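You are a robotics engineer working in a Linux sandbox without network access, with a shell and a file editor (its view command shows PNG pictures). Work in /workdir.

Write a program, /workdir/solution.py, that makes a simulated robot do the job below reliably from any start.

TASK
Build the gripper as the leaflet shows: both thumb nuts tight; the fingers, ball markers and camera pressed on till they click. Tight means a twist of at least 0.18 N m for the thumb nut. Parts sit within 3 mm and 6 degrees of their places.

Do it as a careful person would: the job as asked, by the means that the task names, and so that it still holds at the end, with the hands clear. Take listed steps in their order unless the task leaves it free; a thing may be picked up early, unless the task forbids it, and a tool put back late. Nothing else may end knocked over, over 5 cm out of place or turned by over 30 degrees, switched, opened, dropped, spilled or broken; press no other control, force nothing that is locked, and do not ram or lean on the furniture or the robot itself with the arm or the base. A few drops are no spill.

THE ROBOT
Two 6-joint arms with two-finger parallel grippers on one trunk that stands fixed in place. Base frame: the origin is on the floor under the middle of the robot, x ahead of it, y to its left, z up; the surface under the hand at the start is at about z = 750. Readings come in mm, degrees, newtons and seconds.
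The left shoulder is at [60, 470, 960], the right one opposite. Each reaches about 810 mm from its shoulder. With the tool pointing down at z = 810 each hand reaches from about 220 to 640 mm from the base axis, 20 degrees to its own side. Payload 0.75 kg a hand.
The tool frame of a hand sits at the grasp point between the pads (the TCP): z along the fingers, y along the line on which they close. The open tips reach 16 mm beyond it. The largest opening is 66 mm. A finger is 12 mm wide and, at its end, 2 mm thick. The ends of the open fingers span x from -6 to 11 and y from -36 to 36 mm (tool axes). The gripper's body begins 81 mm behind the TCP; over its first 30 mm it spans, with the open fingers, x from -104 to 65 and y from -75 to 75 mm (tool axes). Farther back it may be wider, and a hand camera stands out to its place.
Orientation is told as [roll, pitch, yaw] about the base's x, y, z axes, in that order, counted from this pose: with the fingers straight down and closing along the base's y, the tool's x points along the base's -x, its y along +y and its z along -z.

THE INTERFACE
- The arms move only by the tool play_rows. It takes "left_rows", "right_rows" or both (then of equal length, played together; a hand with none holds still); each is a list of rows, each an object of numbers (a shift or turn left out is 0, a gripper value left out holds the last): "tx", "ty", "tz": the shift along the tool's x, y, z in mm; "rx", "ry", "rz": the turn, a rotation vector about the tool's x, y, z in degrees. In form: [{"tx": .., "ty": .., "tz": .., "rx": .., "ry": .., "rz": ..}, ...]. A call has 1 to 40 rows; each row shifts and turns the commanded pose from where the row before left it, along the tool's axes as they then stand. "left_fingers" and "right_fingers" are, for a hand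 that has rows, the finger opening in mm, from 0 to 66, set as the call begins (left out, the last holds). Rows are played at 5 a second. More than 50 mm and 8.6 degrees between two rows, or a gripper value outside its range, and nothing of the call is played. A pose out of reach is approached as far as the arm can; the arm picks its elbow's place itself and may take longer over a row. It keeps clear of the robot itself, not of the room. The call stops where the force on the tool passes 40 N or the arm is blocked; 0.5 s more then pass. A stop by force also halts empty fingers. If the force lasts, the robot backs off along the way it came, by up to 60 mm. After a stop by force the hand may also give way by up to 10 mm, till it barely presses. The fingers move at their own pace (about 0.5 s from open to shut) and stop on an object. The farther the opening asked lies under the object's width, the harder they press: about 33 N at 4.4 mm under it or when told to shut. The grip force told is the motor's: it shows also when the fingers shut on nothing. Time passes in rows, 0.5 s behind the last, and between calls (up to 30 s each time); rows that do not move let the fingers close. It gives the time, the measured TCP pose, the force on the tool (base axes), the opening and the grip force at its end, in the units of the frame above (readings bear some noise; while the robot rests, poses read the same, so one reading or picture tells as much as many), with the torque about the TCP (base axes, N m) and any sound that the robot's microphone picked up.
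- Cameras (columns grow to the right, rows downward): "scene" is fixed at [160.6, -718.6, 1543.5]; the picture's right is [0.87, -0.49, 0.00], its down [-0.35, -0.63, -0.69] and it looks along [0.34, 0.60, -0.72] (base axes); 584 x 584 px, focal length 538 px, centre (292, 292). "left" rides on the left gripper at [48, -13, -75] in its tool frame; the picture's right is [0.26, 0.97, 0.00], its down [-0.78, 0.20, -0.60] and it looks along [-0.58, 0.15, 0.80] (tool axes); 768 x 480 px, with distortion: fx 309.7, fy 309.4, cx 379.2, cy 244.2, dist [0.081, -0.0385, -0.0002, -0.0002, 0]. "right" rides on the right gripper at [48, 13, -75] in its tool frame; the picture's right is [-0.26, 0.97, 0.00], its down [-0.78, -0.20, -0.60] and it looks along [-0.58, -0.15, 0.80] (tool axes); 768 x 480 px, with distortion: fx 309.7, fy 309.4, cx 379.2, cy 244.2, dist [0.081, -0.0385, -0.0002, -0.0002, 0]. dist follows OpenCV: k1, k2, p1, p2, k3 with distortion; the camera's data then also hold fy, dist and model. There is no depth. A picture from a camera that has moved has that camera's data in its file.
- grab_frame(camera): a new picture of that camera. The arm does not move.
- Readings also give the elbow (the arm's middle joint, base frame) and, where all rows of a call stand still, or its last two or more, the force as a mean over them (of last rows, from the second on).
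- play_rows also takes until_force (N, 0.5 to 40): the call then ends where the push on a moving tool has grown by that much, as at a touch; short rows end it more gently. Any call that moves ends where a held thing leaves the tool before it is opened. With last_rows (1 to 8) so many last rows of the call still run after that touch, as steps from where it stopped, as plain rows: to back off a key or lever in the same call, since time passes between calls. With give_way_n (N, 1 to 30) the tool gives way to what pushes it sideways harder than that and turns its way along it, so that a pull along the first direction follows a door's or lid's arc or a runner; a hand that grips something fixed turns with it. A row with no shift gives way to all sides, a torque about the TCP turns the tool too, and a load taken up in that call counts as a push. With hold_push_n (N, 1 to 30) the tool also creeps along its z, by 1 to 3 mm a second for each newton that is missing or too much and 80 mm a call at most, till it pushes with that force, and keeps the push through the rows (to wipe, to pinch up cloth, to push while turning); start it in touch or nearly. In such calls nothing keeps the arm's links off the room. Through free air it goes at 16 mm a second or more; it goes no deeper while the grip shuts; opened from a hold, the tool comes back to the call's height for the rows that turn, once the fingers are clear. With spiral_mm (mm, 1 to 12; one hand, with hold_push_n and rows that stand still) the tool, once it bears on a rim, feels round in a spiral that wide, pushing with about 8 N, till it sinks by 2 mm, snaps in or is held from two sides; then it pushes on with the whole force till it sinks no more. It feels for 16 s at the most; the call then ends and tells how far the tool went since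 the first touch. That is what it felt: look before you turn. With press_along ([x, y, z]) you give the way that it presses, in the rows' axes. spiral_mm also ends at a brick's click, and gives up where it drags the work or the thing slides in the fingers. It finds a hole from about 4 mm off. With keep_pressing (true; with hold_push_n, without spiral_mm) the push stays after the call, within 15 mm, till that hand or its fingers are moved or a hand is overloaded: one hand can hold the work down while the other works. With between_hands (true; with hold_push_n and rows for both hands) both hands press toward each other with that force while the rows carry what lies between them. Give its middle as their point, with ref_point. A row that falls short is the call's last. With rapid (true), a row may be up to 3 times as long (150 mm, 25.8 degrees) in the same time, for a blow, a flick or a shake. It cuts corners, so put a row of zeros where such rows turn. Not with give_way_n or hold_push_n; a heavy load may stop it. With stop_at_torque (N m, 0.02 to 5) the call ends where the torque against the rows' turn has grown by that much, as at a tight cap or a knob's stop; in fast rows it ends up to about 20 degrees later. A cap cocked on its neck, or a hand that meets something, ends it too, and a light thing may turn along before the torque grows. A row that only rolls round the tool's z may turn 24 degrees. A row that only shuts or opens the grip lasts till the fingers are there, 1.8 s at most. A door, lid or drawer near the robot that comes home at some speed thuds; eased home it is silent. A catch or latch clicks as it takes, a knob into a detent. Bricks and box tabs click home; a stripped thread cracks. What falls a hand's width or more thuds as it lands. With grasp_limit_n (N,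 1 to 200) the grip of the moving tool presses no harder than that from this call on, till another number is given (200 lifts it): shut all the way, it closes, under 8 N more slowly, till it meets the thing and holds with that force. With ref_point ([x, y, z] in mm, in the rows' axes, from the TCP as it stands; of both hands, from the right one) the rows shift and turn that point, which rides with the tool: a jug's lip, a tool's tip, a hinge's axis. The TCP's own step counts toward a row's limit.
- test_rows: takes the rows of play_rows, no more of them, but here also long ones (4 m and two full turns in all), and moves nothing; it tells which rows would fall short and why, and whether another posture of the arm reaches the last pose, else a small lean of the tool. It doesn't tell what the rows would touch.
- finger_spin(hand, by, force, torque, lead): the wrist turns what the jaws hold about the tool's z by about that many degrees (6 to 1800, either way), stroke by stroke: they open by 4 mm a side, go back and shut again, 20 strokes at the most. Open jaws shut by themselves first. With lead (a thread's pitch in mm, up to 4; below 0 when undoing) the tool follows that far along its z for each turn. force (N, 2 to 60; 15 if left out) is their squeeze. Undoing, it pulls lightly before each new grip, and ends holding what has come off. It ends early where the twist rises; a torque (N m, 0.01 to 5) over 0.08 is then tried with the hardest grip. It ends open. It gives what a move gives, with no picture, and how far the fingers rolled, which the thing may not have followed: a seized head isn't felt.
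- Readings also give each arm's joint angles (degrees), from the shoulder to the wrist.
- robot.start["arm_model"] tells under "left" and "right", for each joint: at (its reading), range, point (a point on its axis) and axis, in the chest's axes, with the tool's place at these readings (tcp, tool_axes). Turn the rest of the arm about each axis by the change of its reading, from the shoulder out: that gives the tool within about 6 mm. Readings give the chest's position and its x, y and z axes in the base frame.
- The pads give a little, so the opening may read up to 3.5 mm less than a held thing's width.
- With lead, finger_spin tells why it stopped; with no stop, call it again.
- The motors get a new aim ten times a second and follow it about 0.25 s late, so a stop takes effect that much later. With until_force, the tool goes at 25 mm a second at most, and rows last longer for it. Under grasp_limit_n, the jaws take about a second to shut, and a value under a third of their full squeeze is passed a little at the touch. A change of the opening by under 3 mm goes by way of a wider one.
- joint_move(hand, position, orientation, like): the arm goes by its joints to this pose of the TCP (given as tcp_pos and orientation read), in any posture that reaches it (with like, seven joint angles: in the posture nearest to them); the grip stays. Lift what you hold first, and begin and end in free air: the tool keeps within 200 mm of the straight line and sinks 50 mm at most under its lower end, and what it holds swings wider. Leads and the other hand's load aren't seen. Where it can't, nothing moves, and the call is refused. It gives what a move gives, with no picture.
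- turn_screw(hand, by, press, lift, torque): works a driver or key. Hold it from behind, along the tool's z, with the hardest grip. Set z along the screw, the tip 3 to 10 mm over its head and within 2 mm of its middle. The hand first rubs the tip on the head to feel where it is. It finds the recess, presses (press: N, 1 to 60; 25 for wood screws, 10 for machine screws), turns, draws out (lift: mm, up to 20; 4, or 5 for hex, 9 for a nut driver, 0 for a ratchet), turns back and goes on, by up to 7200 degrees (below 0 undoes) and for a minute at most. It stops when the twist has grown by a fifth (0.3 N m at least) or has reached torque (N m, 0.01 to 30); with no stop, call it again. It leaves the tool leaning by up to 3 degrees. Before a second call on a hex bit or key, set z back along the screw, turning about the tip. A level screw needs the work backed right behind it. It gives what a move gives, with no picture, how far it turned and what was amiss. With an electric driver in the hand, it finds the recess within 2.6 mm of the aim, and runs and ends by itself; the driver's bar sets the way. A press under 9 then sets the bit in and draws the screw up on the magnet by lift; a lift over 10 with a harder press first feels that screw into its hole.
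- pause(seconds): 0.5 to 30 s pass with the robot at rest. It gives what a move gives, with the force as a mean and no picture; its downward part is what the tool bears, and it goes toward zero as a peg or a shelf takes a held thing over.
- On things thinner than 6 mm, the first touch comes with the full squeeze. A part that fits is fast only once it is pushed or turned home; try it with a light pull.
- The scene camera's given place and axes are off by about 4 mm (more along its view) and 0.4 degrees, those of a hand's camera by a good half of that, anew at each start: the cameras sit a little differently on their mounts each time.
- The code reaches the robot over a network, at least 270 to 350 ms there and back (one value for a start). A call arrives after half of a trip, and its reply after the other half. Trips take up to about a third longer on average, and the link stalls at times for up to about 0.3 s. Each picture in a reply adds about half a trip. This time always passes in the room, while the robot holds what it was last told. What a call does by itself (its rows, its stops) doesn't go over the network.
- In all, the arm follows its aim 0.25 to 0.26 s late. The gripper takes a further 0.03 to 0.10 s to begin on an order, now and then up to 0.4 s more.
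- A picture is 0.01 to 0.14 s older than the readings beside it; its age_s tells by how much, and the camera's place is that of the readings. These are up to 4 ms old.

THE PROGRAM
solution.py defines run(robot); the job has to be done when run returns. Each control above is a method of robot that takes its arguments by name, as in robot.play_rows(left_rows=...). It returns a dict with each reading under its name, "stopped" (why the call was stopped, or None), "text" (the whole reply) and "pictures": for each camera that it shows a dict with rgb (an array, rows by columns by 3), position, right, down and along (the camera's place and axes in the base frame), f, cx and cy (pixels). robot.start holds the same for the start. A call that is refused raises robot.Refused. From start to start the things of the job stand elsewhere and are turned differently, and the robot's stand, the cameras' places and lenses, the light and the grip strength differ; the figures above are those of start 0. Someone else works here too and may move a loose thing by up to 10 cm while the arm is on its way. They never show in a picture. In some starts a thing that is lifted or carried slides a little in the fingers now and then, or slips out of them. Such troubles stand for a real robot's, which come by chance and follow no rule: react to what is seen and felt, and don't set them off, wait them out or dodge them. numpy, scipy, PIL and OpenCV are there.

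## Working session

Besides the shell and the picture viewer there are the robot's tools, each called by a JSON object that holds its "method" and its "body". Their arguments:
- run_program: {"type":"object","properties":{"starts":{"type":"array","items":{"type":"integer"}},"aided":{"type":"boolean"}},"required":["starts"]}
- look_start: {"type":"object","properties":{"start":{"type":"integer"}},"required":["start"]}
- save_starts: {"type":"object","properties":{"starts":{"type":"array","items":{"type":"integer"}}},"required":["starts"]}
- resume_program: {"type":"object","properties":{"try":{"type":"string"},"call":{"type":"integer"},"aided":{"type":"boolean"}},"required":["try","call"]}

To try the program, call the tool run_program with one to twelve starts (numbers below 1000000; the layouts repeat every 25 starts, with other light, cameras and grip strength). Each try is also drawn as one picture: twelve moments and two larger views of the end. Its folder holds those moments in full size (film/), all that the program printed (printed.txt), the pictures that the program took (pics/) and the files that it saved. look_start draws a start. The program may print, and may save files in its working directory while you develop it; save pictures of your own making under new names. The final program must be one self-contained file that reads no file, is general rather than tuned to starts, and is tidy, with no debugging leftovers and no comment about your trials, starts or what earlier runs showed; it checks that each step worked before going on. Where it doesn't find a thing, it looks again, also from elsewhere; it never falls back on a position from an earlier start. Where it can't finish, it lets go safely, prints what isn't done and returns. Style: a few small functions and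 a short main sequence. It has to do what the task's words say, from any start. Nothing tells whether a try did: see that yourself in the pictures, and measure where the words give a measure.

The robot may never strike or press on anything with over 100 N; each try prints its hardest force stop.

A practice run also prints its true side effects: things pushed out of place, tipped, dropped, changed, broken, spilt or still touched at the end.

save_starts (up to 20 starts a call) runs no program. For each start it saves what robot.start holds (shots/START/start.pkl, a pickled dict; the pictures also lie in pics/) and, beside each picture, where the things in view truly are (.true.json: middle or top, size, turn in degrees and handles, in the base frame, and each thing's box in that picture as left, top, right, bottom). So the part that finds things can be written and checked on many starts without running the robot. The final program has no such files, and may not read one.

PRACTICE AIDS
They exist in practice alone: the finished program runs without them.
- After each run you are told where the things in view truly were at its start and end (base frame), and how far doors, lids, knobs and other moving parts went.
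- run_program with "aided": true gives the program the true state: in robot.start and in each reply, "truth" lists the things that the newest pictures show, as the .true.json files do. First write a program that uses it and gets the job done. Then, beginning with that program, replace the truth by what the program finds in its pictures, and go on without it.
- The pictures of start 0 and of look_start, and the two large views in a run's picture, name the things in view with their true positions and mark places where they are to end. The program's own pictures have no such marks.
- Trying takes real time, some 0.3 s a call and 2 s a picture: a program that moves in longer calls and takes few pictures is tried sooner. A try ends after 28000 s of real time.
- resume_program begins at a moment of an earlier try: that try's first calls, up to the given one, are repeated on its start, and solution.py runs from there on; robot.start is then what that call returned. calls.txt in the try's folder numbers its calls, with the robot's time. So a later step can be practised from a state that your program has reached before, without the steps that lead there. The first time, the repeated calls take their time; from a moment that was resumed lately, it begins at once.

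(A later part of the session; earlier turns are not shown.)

```bash
cd /workdir; cat src/h_plan.py src/i_bench.py
```

```text
# ---------------------------------------------------------------- planning


def clearance(balls, things):
    """The least gap between balls (x, y, z, radius) and things."""
    least = 40.0
    for thing in things:
        shape, local = thing.shape, apply(inv(thing.pose), balls[:, :3])
        near = (np.abs(local - shape.middle) - (shape.high - shape.middle)).max(1) - balls[:, 3] < least
        if near.any():
            least = min(least, (shape.distances(local[near]) - balls[near, 3]).min())
    return least


def placed(pose, balls):
    return np.c_[apply(pose, balls[:, :3]), balls[:, 3]]


def balls_of(thing):
    edges = thing.shape.edges[::len(thing.shape.edges) // 80 + 1]
    return placed(thing.pose, np.r_[edges[:, [0, 1, 2, 12]], np.pad(corners_of(thing.shape), ((0, 0), (0, 1)))])


def arm_balls(arm):
    return hand_balls(66) if arm.load is None else np.r_[hand_balls(round(arm.gap)), balls_of(arm.load)]


def lowest(balls):
    return (balls[:, 2] - balls[:, 3]).min()


def tilt_of(tool):
    return acos(-tool[2, 2])


def cheapest(options, more):
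    """The least (cost, option), where `more` gives each option's further cost, which is slow to reckon."""
    best = np.inf, None
    for cost, option in sorted(options, key=lambda item: item[0]):
        if cost >= best[0]:
            break
        best = min(best, (cost + more(option), option), key=lambda item: item[0])
    return best


class Grasp:
    """A way to hold a part: `tool` is the tool's pose in the part's axes."""

    def __init__(self, point, way, width, pitch, back, slack, cost):
        self.tool = shift(*point) @ turn(z=way - 90) @ DOWN @ turn(y=pitch) @ shift(*-PAD) @ shift(z=-back)
        self.width, self.pitch, self.cost = width, pitch, cost + 0.4 * back + (20 - slack) / 4
        self.opening, self.release = min(66, width + slack), min(66, width + 8)


@functools.cache
def grasps_of(kind):
    grasps = []
    for (rank, (point, way, width)), half, pitch, back, slack in itertools.product(
            enumerate(kind.grips), (0, 180) if kind.turns == 1 else (0,), range(-150, 151, 10), (0, 2.5, 5, 7), (20, 9)):
        grasp = Grasp(point, way + half, width, pitch, back, slack, 0.5 * rank)
        tips = apply(grasp.tool, [(1.5, side * (width / 2 - 1.5), 14.7) for side in (-1, 1)])
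        if kind.shape.inside(tips).all() and clearance(placed(grasp.tool, hand_balls(width)), [Thing(kind, np.eye(4))]) > -1:
            grasps.append(grasp)
    return grasps


def room_cost(side, tool, opening, things, floor):
    """The cost of the things and the table that crowd the hand at this pose and on its way there."""
    balls = hand_balls(opening) + np.outer(16 - hand_balls(opening)[:, 2], (0, 0, 0, 0.05))
    cost = crowding(lowest(placed(tool, balls)) - floor, 2.5) + strain(side, tool @ shift(z=-APPROACH)) / 3
    if cost == np.inf:
        return cost
    return cost + crowding(min(clearance(placed(tool @ shift(z=-back), balls), things) for back in (0, 20, 45)), 9)


def pick_pose(side, thing, grasp, things, rough):
    """The cheapest (cost, tool pose) to take a thing with this grasp. Closing jaws may turn the thing a little into line."""
    kind, options = thing.kind, []
    slants = [(0, 0)] if not kind.turns and thing.upright else itertools.product(kind.yields[0], kind.yields[1] + (-18, 18, -25, 25) * rough)
    for (yaw, roll), same in itertools.product(slants, alike(kind)):
        tool = thing.pose @ same @ grasp.tool
        if tool[2, 2] < -0.2:
            pad, across = apply(tool, PAD), np.cross(tool[:3, 1], (0, 0, 1))
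            tool = shift(*pad) @ turn(z=yaw) @ turn(*roll * across) @ shift(*-pad) @ tool
            cost = (yaw / 10) ** 2 + (roll / 5) ** 2 + (tilt_of(tool) / 35) ** 2 + (tool[2, 1] / 0.25) ** 2
            options.append((cost + strain(side, tool) + 8 * sum(max(np.divide(gap_between(tool, old), (12, 20))) < 1 for old in thing.missed), tool))
    floor = min(apply(thing.pose, corners_of(thing.shape))[:, 2].min(), TABLE + 4)
    return cheapest(options, lambda tool: room_cost(side, tool, grasp.opening, things, floor)
                    + crowding(clearance(placed(tool, hand_balls(grasp.opening)), [thing]), 2.5))


def put_pose(side, grasp, poses, things, lean):
    """The cheapest (cost, pose) of these (cost, pose) for a held part. `lean` is the hand's tilt that costs one."""
    options = [(cost + strain(side, pose @ grasp.tool) + (grasp.pitch / lean) ** 2, pose) for cost, pose in poses]
    return cheapest(options, lambda pose: room_cost(side, pose @ grasp.tool, grasp.release, things, TABLE))


class Carry:
    """A plan to take a thing and to put it down at `goal`."""

    def __init__(self, side, thing, grasp):
        self.side, self.thing, self.grasp = side, thing, grasp
        self.cost, self.tool, self.goal = np.inf, None, None


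def plan_carry(thing, goals, things, lean, most, through=(), rough=False):
    """The cheapest way for either arm to bring a thing to one of the goals, a list of (cost, pose).

    The hand is pitched by `most` degrees at the most. If it is `rough`, the thing may end askew in the jaws.
    """
    def rest_of(plan):
        cost, plan.tool = pick_pose(plan.side, thing, plan.grasp, things, rough)
        if cost < np.inf:
            more, plan.goal = put_pose(plan.side, plan.grasp, goals, things, lean)
            cost += more - (plan.grasp.pitch / lean) ** 2 + max((strain(plan.side, pose @ plan.grasp.tool) for pose in through), default=0)
        return cost

    sides = [side for side in SIDES if norm(thing.middle - shoulder(side)) < 830]
    cost, plan = cheapest([(grasp.cost + (grasp.pitch / lean) ** 2, Carry(side, thing, grasp))
                           for side in sides for grasp in grasps_of(thing.kind) if abs(grasp.pitch) <= most], rest_of)
    if plan:
        plan.cost = cost
    return plan


def base_costs(places, points):
    """For places of the base (x, y, yaw), the cost of coming near these points or the table's edge."""
    x, y, yaw = np.moveaxis(places.astype(np.float32)[..., None], -2, 0)
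    cos, sin, right, ahead = np.cos(np.radians(yaw)), np.sin(np.radians(yaw)), points[:, 0] - x, points[:, 1] - y
    gap = np.maximum(np.abs(cos * right + sin * ahead) - BASE.shape.high[0], np.abs(cos * ahead - sin * right) - BASE.shape.high[1]).min(-1)
    near_edge = (x - np.abs(cos) * BASE.shape.high[0] - np.abs(sin) * BASE.shape.high[1])[..., 0]
    return ((30 - gap).clip(0) / 8) ** 2 + ((222 - near_edge).clip(0) / 12) ** 2


def work_cost(places):
    """How hard it is for both arms to work from above on the base at these places (x, y, yaw)."""
    along = 75 * np.stack([np.cos(np.radians(places[..., 2])), np.sin(np.radians(places[..., 2]))], -1)
    spans = [np.linalg.norm(places[..., :2] + k * along - shoulder(side)[:2], axis=-1) for side, k in (("left", 0), ("right", 1), ("right", -1))]
    return sum(((span - 545).clip(0) / 12) ** 2 for span in spans)


def plan_slide(base, things, seed):
    """Poses along which the base can slide between the parts to a good place for the work; none if it is in one."""
    points = np.concatenate([distant(balls_of(thing)[:, :2], 12) for thing in things if norm(thing.middle[:2] - (400, 20)) < 450]).astype(np.float32)
    random, start = np.random.default_rng(seed), np.r_[base[:2, 3], heading(base[:3, 0])]
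    if work_cost(start) < 6:
        return []
    best, spread = np.linspace(start, (290, -30, start[2] + wrap(70 - start[2], 180)), 4), np.array([[0, 0, 0], [70, 70, 45], [70, 70, 45], [15, 20, 20]])
    for scale in (1, 1, 0.7, 0.5, 0.3, 0.15):
        stops = best + scale * spread * random.normal(size=(500, 4, 3)) * random.random((500, 1, 1))
        places = np.concatenate([np.linspace(stops[:, k], stops[:, k + 1], 9) for k in range(3)])
        crowd = base_costs(places, points)
        length = np.linalg.norm(np.diff(stops, axis=1), axis=2).sum(1)
        best = stops[np.argmin(crowd.max(0) + crowd.mean(0) + crowd[-1] + work_cost(stops[:, 3]) + length / 100)]
    log("slide", best.ravel(), base_costs(np.concatenate([np.linspace(best[k], best[k + 1], 4) for k in range(3)]), points))  #LOG
    places = [np.linspace(a, b, int(max(norm((b - a)[:2]) / 9, abs(b - a)[2] / 3)) + 2)[1:] for a, b in zip(best, best[1:])]
    return [shift(x, y, base[2, 3]) @ turn(z=yaw) for x, y, yaw in np.concatenate(places)]


def raised(side, tool, height):
    """The pose that much higher, drawn in where the arm would not reach it."""
    tool = shift(z=max(0, height)) @ tool
    wrist = wrist_of(side, tool)
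    spare = math.sqrt(max(0, REACH ** 2 - wrist[2] ** 2)) / norm(wrist[:2])
    return shift(*wrist[:2] * min(0, spare - 1)) @ tool if height > 0 else tool


def route(arm, goal, things):
    """Joint angles that lead up, over the things and down to the goal."""
    balls, start, routes = arm_balls(arm), arm.pose, []
    near = norm((goal - start)[:2, 3]) < 70 and gap_between(start, goal)[1] < 30
    for height in (0,) * near + (95, 130, 165, 210):
        up, over = (raised(arm.side, tool, TABLE + height - lowest(placed(tool, balls))) for tool in (start, goal))
        first, last = joints_for(arm.side, up), joints_for(arm.side, over)
        count = int(max(gap_between(up, over)[0] / 28, np.abs(last - first).max() / 5.5)) + 2
        middle = [first + (last - first) * (1 - math.cos(math.pi * (k + 1) / count)) / 2 for k in range(count)]
        swept = [placed(tool_at(arm.side, q), balls) for q in middle]
        gap = min(min(clearance(points, things), lowest(points) - TABLE - height + 40) for points in swept)
        routes.append((gap, arm.line(up, 25) + middle + arm.line(goal, 16, over)))
        if gap > (22 if height else 4):
            break
    return max(routes, key=lambda item: item[0])[1]

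# ---------------------------------------------------------------- the bench


class Bench:
    """What the program knows of the table: the base, the parts built onto it and those that lie about."""

    def __init__(self, robot):
        self.robot, self.gauge = robot, Gauge()
        self.arms = {side: Arm(robot, side, self.gauge.errors[self.gauge.share(side)]) for side in SIDES}
        self.leaflet, self.loose, self.built = find_leaflet(robot.start["pictures"]["scene"]), [], {}
        self.base_lost = False
        self.lost_at = None  # where a part that is missing was last known to be
        self.moves = 0       # how often a part was only brought nearer since the last one was built on

    def place_of(self, step):
        return step.place if step.host is None else self.built[step.host] @ step.place

    def seat_of(self, step):
        return self.gauge.base @ self.place_of(step)

    def open_steps(self, kind):
        return [step for step in STEPS if step.kind is kind and step not in self.built]

    def likeliest(self, kind):
        """The best seen loose parts of a kind, as many as are still needed."""
        parts = sorted((thing for thing in self.loose if thing.kind is kind), key=lambda thing: -thing.score - thing.sure)
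        return parts[:len(self.open_steps(kind))]

    def assembly(self):
        base = self.gauge.base
        return [] if base is None else [Thing(BASE, base)] + [Thing(step.kind, base @ place) for step, place in self.built.items()]

    def things(self, without=None):
        """All that the hand must keep clear of."""
        fixed = [] if without is not None and without.kind is BASE else self.assembly()
        likely = [thing for kind in PARTS for thing in self.likeliest(kind) if thing.score > 0.55]
        return [self.leaflet, *fixed, *(thing for thing in self.loose if thing is not without and (thing.sure or thing in likely))]

    def members(self):
        return [(BASE.shape, np.eye(4))] + [(step.kind.shape, place) for step, place in self.built.items()]


def park_pose(side):
    return shift(250, SIDES[side] * 560, 1080) @ DOWN


def go(bench, arm, goal, opening=None):
    """Bring the tool to a pose in free air, with the other arm out of the way."""
    for other in bench.arms.values():
        if other is not arm and gap_between(other.pose, park_pose(other.side))[0] > 40:
            travel(bench, other, park_pose(other.side))
    travel(bench, arm, goal, opening)


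def travel(bench, arm, goal, opening=None):
    for _ in range(3):
        if arm.astray:
            arm.jump(joints_for(arm.side, raised(arm.side, arm.pose, 8)))
        arm.follow(route(arm, goal, bench.things(arm.load)), opening)
        if max(np.divide(gap_between(arm.pose, goal), (25, 12))) < 1:
            return
        log("travel stopped", arm.reply["text"][:300], twist(inv(goal) @ arm.pose))  #LOG
        arm.astray = True
    raise Stuck(f"the {arm.side} arm was stopped on its way")


def look(bench, arm, target, distance, slope, swing=0):
    """A shot of the target from about this distance, or None if the arm can't get there.

    The camera looks down and, by the slope, away from the shoulder; the swing (degrees) takes it round the target.
    """
    def fits(tool):
        balls = placed(tool, arm_balls(arm))
        return lowest(balls) > TABLE + (85 if distance > 190 else 70) and clearance(balls, bench.things()) > 30

    ray = apply(turn(z=heading(target - shoulder(arm.side)) + swing), (slope, 0, -1))
    tool = view_pose(arm, target, distance, ray, fits)
    if tool is not None:
        with contextlib.suppress(Stuck):
            go(bench, arm, tool, 66 if arm.load is None else None)
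            return take_shot(arm)


def nearer_arm(bench, point):
    return bench.arms["left" if point[1] > 0 else "right"]


def held(arm):
    """The arm's load, as something that hides what is behind it."""
    return [] if arm.load is None else [(arm.load.shape, arm.pose @ arm.load.pose)]


def measure_base(bench, arm, shot, slack=(1.2, 0.6)):
    """Fit the assembly in a shot and learn from it. Gives the base's pose as this camera sees it, or None."""
    gauge, members, spread, poses = bench.gauge, bench.members(), bench.gauge.spread.copy(), []
    if arm.load is not None and arm.load.kind.long:  # it hides most of the base, so earlier views count for more
        slack = (0.5, 0.08)
    for more, tries, spans, least in ((slack, 1, (8, 4, 2), 0.52), (slack, 4, (12, 6, 3, 2), 0.48), ((8, 4), 14, (16, 9, 4, 2), 0.5)):
        gauge.loosen(*more)
        prior = gauge.prior(arm)
        pose, match, stiffness = best_fit(shot, members, prior, held(arm), tries, spans)
        poses.append(pose)
        log("  base", arm.side, round(match, 2), twist(inv(gauge.base) @ pose), round(surprise(pose, prior), 1))  #LOG
        keep(shot, "base", [(s, pose @ p) for s, p in members] + held(arm))  #LOG
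        agreed = len(poses) == 3 and max(np.divide(gap_between(poses[0], pose), (1.5, 1))) < 1
        if match > (0.38 if agreed else least) and surprise(pose, prior) < 40:
            return gauge.learn(arm, pose, stiffness)
    gauge.spread = spread


def find_base(bench):
    """Look over the middle of the table till the base, or the long part that covers it, is seen."""
    last = (450, 20) if bench.gauge.base is None else bench.gauge.base[:2, 3]
    kind, place = [(BASE, np.eye(4)), *((step.kind, place) for step, place in bench.built.items() if step.kind.long)][-1]
    for offset, side in itertools.product([(0, 0), (40, 130), (40, -130), (-100, 0), (0, 280), (0, -280)], SIDES):
        arm, middle = bench.arms[side], np.r_[np.add(last, offset), TABLE + place[2, 3]]
        shot = look(bench, arm, middle, 330, 0.35)
        spots = spots_near(middle, 170, kind.spacing, middle[2] + 1 - kind.wobble[0])
        for thing in detect(shot, kind, spots, count=2)[:2] if shot else []:
            log("base?", round(thing.score, 2), twist(thing.pose))  #LOG
            if thing.score > 0.3 and confirm_base(bench, arm, thing.pose @ inv(place)):
                bench.base_lost = False
                return
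    raise Trouble("the base was not found")


def confirm_base(bench, arm, pose):
    """Take a closer look at what may be the base."""
    gauge = bench.gauge
    before, spread = gauge.base, gauge.spread.copy()
    flat = shift(*pose[:2, 3], TABLE if before is None else before[2, 3]) @ turn(z=heading(pose[:3, 0]))
    gauge.base = flat
    shot = look(bench, arm, apply(flat, (0, 0, 25)), 260, 0.5)
    for gauge.base in (flat, flat @ turn(z=180)) if shot else ():
        gauge.loosen(12, 4)
        if settle_base(bench, arm, shot):
            return True
    gauge.base, gauge.spread = before, spread
    return False


def settle_base(bench, arm, shot):
    """Like measure_base, for a shot in which the base may lie far from where it is expected."""
    gauge = bench.gauge
    pose, match, _ = best_fit(shot, bench.members(), belief(gauge.base, 14, 14, 7, 2.5, 2.5, 4), tries=25, spans=(14, 8, 4, 2))
    pose, match, stiffness = refine(shot, bench.members(), pose, gauge.prior(arm), spans=(3, 2))
    log("  settle", arm.side, round(match, 2), twist(inv(gauge.base) @ pose))  #LOG
    keep(shot, "settle", [(s, pose @ p) for s, p in bench.members()])  #LOG
    found = match > (0.52 if bench.built else 0.6)
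    if found:
        gauge.learn(arm, pose, stiffness)
    return found


def calibrate(bench, arm):
    """Learn an arm's errors from views of the base from all sides."""
    good = 0
    for swing in (0, 75, 150, 210, 285, 20, 110, 250, 330, 180):
        shot = look(bench, arm, apply(bench.gauge.base, (0, 0, 20)), 230 if good else 280, 0.7, swing)
        if shot:
            seen = good > 1 and measure_base(bench, arm, shot, (0.1, 0.05)) is not None
            good += seen or settle_base(bench, arm, shot)
        if good == 6:
            return True
    return False


def table_cells(bench):
    """Points all over the part of the table that the arms can reach."""
    cells = [np.array([x, y, TABLE]) for y in range(-675, 676, 45) for x in range(235, 830, 45)]
    return [cell for cell in cells if min(norm(cell - shoulder(side)) for side in SIDES) < 810
            and clearance(np.array([[*cell, 0]]), [bench.leaflet]) > 10]


def in_sight(bench, shot, cell, distance):
    points = cell + np.array([(-18, -18, 0), (18, -18, 0), (-18, 18, 0), (18, 18, 0), (0, 0, 45)])
    seen = apply(inv(shot.pose), points)
    return (norm(seen[0]) < distance and (seen[:, 2] > 0.55 * norm(seen[0])).all() and shot.sees(shot.pixels(seen)).all()
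            and not any(hidden(shot, cell + (0, 0, 15), thing) for thing in bench.things() if thing.kind.long))


def hidden(shot, point, thing):
    to_own = inv(thing.pose)
    return thing.shape.hides(apply(to_own, [point]), apply(to_own, shot.pose[:3, 3]))[0]


def notice(bench, shot, kinds, cells, fallen):
    """Add the parts that a shot shows near these cells to the loose ones."""
    fixed = [bench.leaflet] + bench.assembly()
    for kind in kinds:
        for thing in detect(shot, kind, distant(cells, 60) if kind.long else cells, fallen, 5, hiding(fixed[1:], cells)):
            if (thing.score > 0.42 and clearance(np.array([[*thing.middle, 0]]), fixed) > 1 and not hidden(shot, thing.middle, bench.leaflet)
                    and not any(other.kind is kind and overlap(thing, other) for other in fixed)):
                bench.loose.append(thing)
    bench.loose = distinct(bench.loose)


def hiding(things, points):
    """Those of the things that are near enough to hide something at these points, as (shape, pose)."""
    return [(thing.shape, thing.pose) for thing in things
            if any(norm(thing.middle - point) < 70 + thing.shape.size / 2 for point in points)]


def sweep(bench, kinds, cells, distance, fallen=False, swing=0):
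    """Look at these cells of the table, first ones first, and notice parts. Pauses after each look."""
    cells = [cell for cell in cells if clearance(np.array([[*cell + (0, 0, 5), 0]]), bench.assembly()) > 0]
    while cells:
        target = np.mean([cell for cell in cells if norm(cell - cells[0]) < 0.4 * distance], axis=0)
        arm = nearer_arm(bench, target)
        shot = look(bench, arm, target, distance, 0.45, swing)
        shown = [norm(cell - target) < 40 or cell is cells[0] or bool(shot) and in_sight(bench, shot, cell, 1.35 * distance) for cell in cells]
        if shot:
            notice(bench, shot, kinds, list(itertools.compress(cells, shown)), fallen)
            keep(shot, "sweep", [(t.shape, t.pose) for t in bench.loose])  #LOG
        log("sweep", arm.side, target, bool(shot), sum(shown), len(cells))  #LOG
        cells = [cell for cell, done in zip(cells, shown) if not done]
        yield


def survey(bench):
    """Find the base, learn the arms' errors and look for all parts."""
    for side, arm in bench.arms.items():
        arm.jump(joints_for(side, park_pose(side)))
    again = find_leaflet(bench.robot.grab_frame(camera="scene")["pictures"]["scene"])
    bench.leaflet = max(bench.leaflet, again, key=lambda thing: thing.score)
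    find_base(bench)
    for arm in bench.arms.values():
        if not calibrate(bench, arm):
            find_base(bench)
            calibrate(bench, arm)
        log("errors", arm.errors, twist(bench.gauge.base))  #LOG
    for _ in sweep(bench, PARTS, table_cells(bench), 300):
        pass
    return True
```

```bash
cd /workdir; cat src/c_parts.py src/d_see.py
```

```text
# ---------------------------------------------------------------- the parts (z = 0 is each one's underside)


def base_shape():
    shape = Shape(4)
    shape.box((-105, 105), (-60, 60), (0, 10), "metal", 2.3, weight=0.6, foot=0.6)
    for k in (-1, 1):
        shape.box((75 * k - 9.65, 75 * k + 9.65), (-27.7, 27.7), (10, 43.5), "black", 1)
        shape.peg(75 * k, 0, (43.5, 75), 2.85, 2, "metal")
        shape.rod(50 * k, 47, (10, 13.2), 8.95, "black")
        shape.peg(50 * k, 47, (13.2, 24.5), 3.5, 2.65, "metal")
        for y, out_x, out_y, in_x, in_y in ((0, 17.7, 17.7, 14.8, 14.8), (23.45, 28.4, 5.05, 25.5, 2.15)):
            shape.box((-out_x, out_x), sorted((y + k * in_y, y + k * out_y)), (10, 20.5), "black")
            shape.box(sorted((k * in_x, k * out_x)), (y - in_y, y + in_y), (10, 20.5), "black")
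    shape.box((-9, 9), (-55, -37), (10, 27.9), "black", 1)
    shape.square_peg(0, -46, (27.9, 42), 5.15, 3.55, "metal")
    return shape.finish()


def motor_shape():
    shape = Shape(2)
    shape.box((-14.1, 14.1), (-14.1, 14.1), (0, 31.6), "metal", 1.5, spots=False)
    shape.rod(0, 0, (31.6, 32.6), 8, "metal", 0.6)
    shape.peg(0, 0, (32.6, 52.6), 4.16, 3, "metal")
    for side in (turn(z=angle) for angle in (0, 90, 180, 270)):
        for z, up in ((7.6, -1), (25, 1)):
            shape.line(*apply(side, [(14.1, -12, z), (14.1, 12, z)]), side[:3, 0], (0, 0, up), 0, "black", 1, RIM)
        for y, z in itertools.product((-8, 0, 8), (12, 20)):
            shape.spot(apply(side, (14.1, y, z)), side[:3, 0], "black")
    return shape.finish()


def board_shape():
    shape = Shape()
    shape.box((-25, 25), (-1.5, 1.5), (0, 30), "green")
    return shape.finish()


def deck_shape():
    shape = Shape(4)
    shape.box((-85, 85), (-28, 28), (0, 6.2), "blue")
    for k in (-1, 1):
        shape.box(sorted((50.1 * k, 85 * k)), (-28, 28), (6.2, 17), "blue")
        shape.box((-50.1, 50.1), sorted((24.35 * k, 28 * k)), (6.2, 17), "blue")
        shape.box(sorted((17.3 * k, 50.1 * k)), (-9.05, 9.05), (6.2, 17), "blue")
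        shape.hole(75 * k, 0, 17, 3.7, "metal")
    shape.hole(0, 0, 6.2, 5.2, "metal")
    shape.finish()
    shape.edges[(np.abs(shape.edges[:, :2]) < (60, 26)).all(1), 13] = PAINTS.index("metal")
    return shape


def pinion_shape():
    shape = Shape(1.5)
    shape.rod(0, 0, (0, 10.5), 11.9, "brass", 0.2)
    shape.rod(0, 0, (10.5, 23.8), 6.9, "brass", foot=0.3)
    shape.hole(0, 0, 23.8, 4.2, "metal")
    shape.finish()
    shape.edges[shape.edges[:, 2] > 10.6, 13] = PAINTS.index("metal")
    return shape


def rack_shape():
    shape = Shape()
    shape.box((-30, 30), (-5.5, 5.6), (0, 10), "white", foot=0.4)
    shape.edges = [edge for edge in shape.edges if edge[1] > -5 or abs(edge[3]) < 0.5]
    shape.box((-25.6, -14.4), (-5.6, 5.6), (10, 25.8), "white", 0.5)
    shape.square_peg(-20, 0, (25.8, 41.3), 4, 3, "white")
    for x in np.arange(-27.2, 28, 3.9):
        shape.line((x - 1, -8.1, 10), (x + 1, -8.1, 10), (0, 0, 1), (0, -1, 0), 0, "white", 0.7)
        shape.line((x + 1, -5.5, 10), (x + 2.9, -5.5, 10), (0, 0, 1), (0, -1, 0), 0, "white", 0.7, RIM)
        for k in (-1, 1):
            shape.line((x + k, -8.1, 10), (x + k, -5.5, 10), (0, 0, 1), (k, 0, 0), 0, "white", 0.7, RIM)
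    shape.finish()
    shape.spots[shape.spots[:, 5] == 0, 6] = PAINTS.index("metal")  # its sides lie in the shade
    return shape


def cover_shape():
    shape = Shape(4)
    shape.box((-85, 85), (-28, 28), (0, 7), "metal")
    shape.hole(0, 0, 7, 7.7, "metal")
    for k in (-1, 1):
        shape.hole(75 * k, 0, 7, 3.65, "metal")
        shape.window(sorted((9 * k, 47 * k)), sorted((-10.15 * k, -24.55 * k)), 7, "metal")
    return shape.finish()


def nut_shape():
    shape = Shape(2)
    shape.rod(0, 0, (0, 4), 7, "brass", 0)
    shape.rod(0, 0, (4, 14), 12.5, "brass")
    shape.hole(0, 0, 14, 3.25, "metal")
    shape.hole(0, 0, 0, 3.25, "metal", up=-1)
    return shape.finish()


def finger_shape():
    shape = Shape()
    shape.box((-8, 8), (-27, 8), (0, 22), "orange", 0.5)
    shape.box((-6, 6), (-27, -7.6), (22, 62), "orange", 1)
    shape.box((6, 8.3), (-26.3, -8.3), (37, 61.3), "black", 0.5)
    return shape.finish()


def marker_shape():
    shape = Shape()
    shape.rod(0, 0, (0, 30), 7.85, "black", foot=0.3)
    shape.rod(0, 0, (30, 37), 2.5, "black", 0.5, top=0)
    shape.ball(43, 7.9, "white")
    return shape.finish()


def camera_shape():
    shape = Shape()
    shape.box((-16.9, 16.9), (-11.95, 11.95), (0, 29.8), "red", 1)
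    shape.rod(0, 0, (29.8, 36), 7.8, "black")
    shape.hole(0, 0, 36, 5.45, "metal")
    return shape.finish()


def leaflet_shape():
    """The leaflet's sheet and the prop behind it; z is toward the reader."""
    shape = Shape(100)
    for depth, low, high in ((20, 0, 297), (80, -20, 170), (160, -60, 80)):
        shape.box((-210, 210), (max(low, 0), high), (-depth, 0), "white", spots=False)
    return shape.finish()


class Kind:
    """A sort of part.

    turns: how often it looks the same in a full turn (0: it is round). grips: (point, closing way, width).
    falls: turns that bring it to its other ways of lying. wobble: how far (mm, degrees) it may lie off the bare table.
    """

    def __init__(self, name, shape, paint, turns, grips, falls=(), wobble=(2.5, 0.7)):
        self.name, self.shape, self.paint, self.turns = name, shape, paint, turns
        self.grips, self.falls, self.wobble = grips, falls, wobble
        self.long = shape.size > 100
        self.spacing, self.detail = (80, 85) if self.long else (45, 55)
        self.yields = ((0,), (0, -5, 5, -10, 10)) if self.long else ((0, -12, 12, -24, 24), (0, -8, 8))


SIDEWAYS, ENDWAYS, ASLANT = [(90, 0, 0), (-90, 0, 0)], [(0, 90, 0), (0, -90, 0)], [(17, 0, 0)]
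BASE = Kind("base", base_shape(), "black", 1, [((0, 0, 19.5), 0, 35.4), ((0, 5.4, 19.5), 90, 46.2)], wobble=(1, 0.5))
MOTOR = Kind("motor", motor_shape(), "black", 4, [((0, 0, 22), 0, 28)], SIDEWAYS[:1])
BOARD = Kind("driver board", board_shape(), "green", 2, [((0, 0, 22), 0, 50)], SIDEWAYS[:1], (4, 3))
DECK = Kind("deck", deck_shape(), "blue", 2, [((0, 0, 11), 90, 56)], ASLANT + SIDEWAYS[:1], (11, 8))
PINION = Kind("pinion", pinion_shape(), "brass", 0, [((0, 0, 21.5), 0, 14)], [(90, 0, 0), (110, 0, 0), (180, 0, 0)])
RACK = Kind("rack", rack_shape(), "white", 1, [((-20, 0, 22.5), 90, 11.5), ((-20, 0, 22.5), 0, 11)], SIDEWAYS)
COVER = Kind("cover", cover_shape(), "metal", 2, [((0, 0, 9), 90, 56)], ASLANT, (13, 5))
NUT = Kind("thumb nut", nut_shape(), "brass", 0, [((0, 1.5, 11), 0, 25)], SIDEWAYS[:1])
FINGER = Kind("finger", finger_shape(), "orange", 1,
              [((0, -1, 18), 0, 16), ((1.15, -17.3, 48), 0, 14.3), ((0, -17.3, 42), 90, 19.4)], SIDEWAYS[:1] + ENDWAYS)
MARKER = Kind("ball marker", marker_shape(), "black", 0, [((0, 0, 23), 0, 16)], SIDEWAYS[:1])
CAMERA = Kind("camera", camera_shape(), "red", 2, [((0, 0, 22), 0, 34), ((0, 0, 22), 90, 24)], SIDEWAYS[:1] + ENDWAYS[:1])
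PARTS = (MOTOR, BOARD, DECK, PINION, RACK, COVER, NUT, FINGER, MARKER, CAMERA)
LEAFLET = Kind("leaflet", leaflet_shape(), "white", 1, [])
LEAFLET_PRINT = [(-200, 73, 270, 290), (60, 182, 8, 72), (-85, 0, 18, 70), (-190, -135, 12, 60),
                 *[(u - 30, u + 30, v - 22, v + 22) for u in range(-160, 161, 80) for v in (128, 218)]]


class Step:
    """One part of the leaflet: its place on the base, how deep it slides on, and from how high it must come.

    lean: the turn that dips one corner into a pocket that has no chamfer. finish: "click" or "screw".
    host: the step of a sliding part that carries this one; the place is then counted from that part.
    """

    def __init__(self, kind, place, depth, rise=0.0, lean=None, finish=None, host=None):
        self.kind, self.place, self.depth, self.rise = kind, place, depth, max(depth, rise)
        self.lean, self.finish, self.host = lean, finish, host


HALVES = (turn(z=0), turn(z=180))
RACK_STEPS = [Step(RACK, half @ shift(-8, 17.5, 50), 11) for half in HALVES]
STEPS = [Step(MOTOR, shift(z=10), 10.5, lean=(5.5, -5.5)),
         Step(BOARD, shift(0, 23.45, 10), 10.5, lean=(6, -3.5)),
         Step(DECK, shift(z=44), 31),
         Step(PINION, shift(z=50), 12.6),
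         *RACK_STEPS,
         Step(COVER, shift(z=61), 14, 30),
         *[Step(NUT, half @ shift(75, 0, 68), 7, finish="screw") for half in HALVES],
         *[Step(FINGER, shift(-20, 0, 26), 15, finish="click", host=rack) for rack in RACK_STEPS],
         *[Step(MARKER, shift(x, 47, 13.2), 11.5, finish="click") for x in (-50, 50)],
         Step(CAMERA, shift(0, -46, 28), 14, finish="click")]

# ---------------------------------------------------------------- seeing

# For each paint: the mix of the (logarithmic) colour channels that is higher on it than around it.
PAINT_MIX = np.array([[0, 0, 0], [-0.6, -0.6, -0.6], [0, 0, 0], [0.6, 0.6, -1.2], [1.3, -0.3, -1], [1.6, -0.8, -0.8],
                      [-1.3, 0, 1.3], [-1.4, 2.4, -1]], np.float32)


class Shot:
    """A hand camera's picture without its distortion, and the camera's pose."""

    def __init__(self, picture, pose, white=None):
        self.pose, self.cues = pose, {}
        self.focal = np.array([picture["f"], picture.get("fy", picture["f"])])
        self.centre = np.array([picture["cx"], picture["cy"]], float)
        matrix = np.array([[self.focal[0], 0, self.centre[0]], [0, self.focal[1], self.centre[1]], [0, 0, 1]])
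        size = picture["rgb"].shape[1::-1]
        maps = cv2.initUndistortRectifyMap(matrix, np.array(picture.get("dist", [0] * 5), float), None, matrix, size, cv2.CV_32FC1)
        self.rgb = cv2.remap(picture["rgb"].astype(np.float32), *maps, cv2.INTER_CUBIC, borderMode=cv2.BORDER_REPLICATE).clip(0, 255)
        self.smooth = cv2.GaussianBlur(self.rgb, (0, 0), 0.6)
        self.free = (maps[0] > 3) & (maps[0] < size[0] - 4) & (maps[1] > 3) & (maps[1] < size[1] - 4)
        self.free[:3] = self.free[-3:] = self.free[:, :3] = self.free[:, -3:] = False
        grey = self.smooth.mean(2)
        self.grain = max(0.5, 1.5 * float(np.median(np.abs(np.diff(grey[::4], axis=1)))))
        self.white = np.median(self.smooth[grey >= np.percentile(grey, 65)], axis=0) if white is None else white

    def pixels(self, points):
        """Pixels of points given in the camera's axes."""
        return points[..., :2] / np.maximum(points[..., 2:], 1.0) * self.focal + self.centre

    def sees(self, pixels):
        column = pixels[..., 0].round().clip(0, self.free.shape[1] - 1).astype(int)
        row = pixels[..., 1].round().clip(0, self.free.shape[0] - 1).astype(int)
        return self.free[row, column]

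    def cover(self, points, margin):
        """Mark the outline of these points (camera's axes) as hidden."""
        mask = np.zeros(self.free.shape, np.uint8)
        hull = cv2.convexHull(self.pixels(points[points[:, 2] > 4]).round().astype(np.int32))
        cv2.fillConvexPoly(mask, hull, 1)
        cv2.polylines(mask, [hull], True, 1, 2 * margin)
        self.free &= mask == 0


def outline(shot, shape, pose, others=(), every=1, whole=False):
    """The edge points of a shape that the shot should show: points, pixels, outward normals, paints, weights."""
    local = inv(shot.pose) @ pose
    eye = inv(local)[:3, 3]
    edges = shape.edges[::every]
    point, tangent, face_a, face_b = edges[:, :3], edges[:, 3:6], edges[:, 6:9], edges[:, 9:12]
    radius, paint, weight, kind = edges[:, 12:].T
    ray = point - eye
    ray /= np.linalg.norm(ray, axis=1, keepdims=True)
    across = np.cross(tangent, ray)
    length = np.linalg.norm(across, axis=1)
    across /= length[:, None] + 1e-9
    facing_a, facing_b = -(face_a * ray).sum(1), -(face_b * ray).sum(1)
    outward = np.where((kind == RIM)[:, None], face_b, face_a + face_b)
    across[(across * outward).sum(1) < 0] *= -1
    crease = (np.minimum(facing_a, facing_b) > 0.06) & (kind == CORNER)
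    point = point + radius[:, None] * np.where(crease[:, None], outward / np.sqrt(2), across)
    shown = np.where(kind == RIM, facing_a > 0.1, (np.maximum(facing_a, facing_b) > 0) | (kind == ROUND)) & (length > 0.15)
    seen = apply(local, point)
    pixels = shot.pixels(seen)
    keep = np.flatnonzero(shown & (seen[:, 2] > 15) & (whole | shot.sees(pixels)))
    if len(keep):
        keep = keep[~shape.hides(point[keep], eye)]
    for other, other_pose in others:
        if len(keep):
            to_other = inv(other_pose) @ pose
            keep = keep[~other.hides(apply(to_other, point[keep]), apply(to_other, eye))]
    normal = (across[keep] @ local[:3, :3].T)[:, :2]
    normal /= np.linalg.norm(normal, axis=1, keepdims=True) + 1e-9
    weight = weight * length * np.where(crease, 0.35, 1.0)
    paint = np.where(crease | (kind == RIM) & (facing_b > 0), 0, paint).astype(int)
    return point[keep], pixels[keep], normal, paint[keep], weight[keep]


def edge_peaks(shot, pixels, normal, paint, span):
    """Along each normal: the offsets of the picture's edges, and how well each suits the paint (0 to 1)."""
    steps = np.arange(-span - 3, span + 4, dtype=np.float32)
    profile = 0
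    for aside in (-1.0, 0.0, 1.0):
        grid = (pixels + aside * normal[:, ::-1] * (1, -1))[:, None] + steps[:, None] * normal[:, None]
        profile = profile + cv2.remap(shot.smooth, grid.astype(np.float32), None, cv2.INTER_CUBIC, borderMode=cv2.BORDER_REPLICATE) / 3
    slope = np.sqrt(((profile[:, 2:] - profile[:, :-2]) ** 2).mean(2)) / 2
    before, here, after = slope[:, 1:-3], slope[:, 2:-2], slope[:, 3:-1]
    offset = steps[3:-3] + 0.5 * (after - before) / np.maximum(2 * here - before - after, 1e-6)
    rise = np.maximum(here - 0.8 * np.minimum(slope[:, :-4], slope[:, 4:]), 0)
    fit = ((here >= before) & (here > after)) * rise ** 2 / (rise ** 2 + (1.2 * shot.grain + 0.012 * profile[:, 3:-3].mean(2)) ** 2)
    mix = PAINT_MIX[paint]
    tone = np.einsum("nsk,nk->ns", np.log(profile.clip(0) + 12), mix)
    suits = ((tone[:, 1:-5] - tone[:, 5:-1]) / 0.3).clip(0.03, 1)
    return offset.clip(-span - 1, span + 1), fit * np.where(mix.any(1)[:, None], suits, 1) * (1 + here / 60) / 1.3


def pixel_rates(shot, pose, points, normal):
    """How far edge points move along their normals for each mm and degree that the pose moves (own axes)."""
    local = inv(shot.pose) @ pose
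    seen = apply(local, points)
    pull = normal * shot.focal / seen[:, 2:]
    pull = np.c_[pull, -(pull * seen[:, :2]).sum(1) / seen[:, 2]] @ local[:3, :3]
    return np.c_[pull, np.radians(np.cross(points, pull))]


def belief(pose, *spreads, axes=None):
    """A prior: the pose, and its stiffness from six spreads (mm, degrees) along its own or the given axes."""
    rotation = np.eye(3) if axes is None else pose[:3, :3].T @ axes[:3, :3]
    both = np.kron(np.eye(2), rotation)
    return pose, both @ np.diag(1 / np.square(spreads)) @ both.T


def refine(shot, members, pose, prior, others=(), spans=(7, 4, 2)):
    """Fit a rigid group of (shape, pose in the group) to the shot's edges. Gives pose, match (0 to 1) and stiffness."""
    match, stiffness = 0.0, prior[1]
    for span in spans:
        parts = []
        for shape, place in members:
            hiding = [(s, pose @ p) for s, p in members if p is not place] + list(others)
            points, *rest = outline(shot, shape, pose @ place, hiding)
            parts.append((apply(place, points), *rest))
        points, pixels, normal, paint, weight = map(np.concatenate, zip(*parts))
        if len(points) < 8:
            return pose, 0.0, prior[1]
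        offset, fit = edge_peaks(shot, pixels, normal, paint, span)
        rates = pixel_rates(shot, pose, points, normal)
        off_prior, step = twist(inv(prior[0]) @ pose), np.zeros(6)
        for width in np.geomspace(0.6 * span, max(0.8, 0.25 * span), 5):
            near = fit * np.exp(-0.5 * ((offset - (rates @ step)[:, None]) / width) ** 2)
            total = near.sum(1)
            trust = weight * total / (total + 0.15) / (1.5 + 0.5 * width ** 2)
            stiffness = rates.T @ (rates * trust[:, None]) + prior[1]
            step = np.linalg.solve(stiffness, rates.T @ (trust * (near * offset).sum(1) / (total + 1e-9)) - prior[1] @ off_prior)
        pose = pose @ untwist(step)
        hit = (fit * np.exp(-0.5 * (offset - (rates @ step)[:, None]) ** 2)).max(1).clip(0, 1)
        match = float(hit @ weight / (weight.sum() + 3))
    return pose, match, stiffness


def best_fit(shot, members, prior, others=(), tries=1, spans=(7, 4, 2), starts=()):
    """The best of several fits that begin at the prior's pose, at the given ones and at random ones around it."""
    steps = np.random.default_rng(0).multivariate_normal(np.zeros(6), np.linalg.inv(prior[1]), tries - 1)
    fits = [refine(shot, members, pose, prior, others, spans) for pose in [prior[0], *starts, *(prior[0] @ untwist(step) for step in steps)]]
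    return max(fits, key=lambda fit: fit[1] - 0.002 * surprise(fit[0], prior))


def surprise(pose, prior):
    off = twist(inv(prior[0]) @ pose)
    return off @ prior[1] @ off
```

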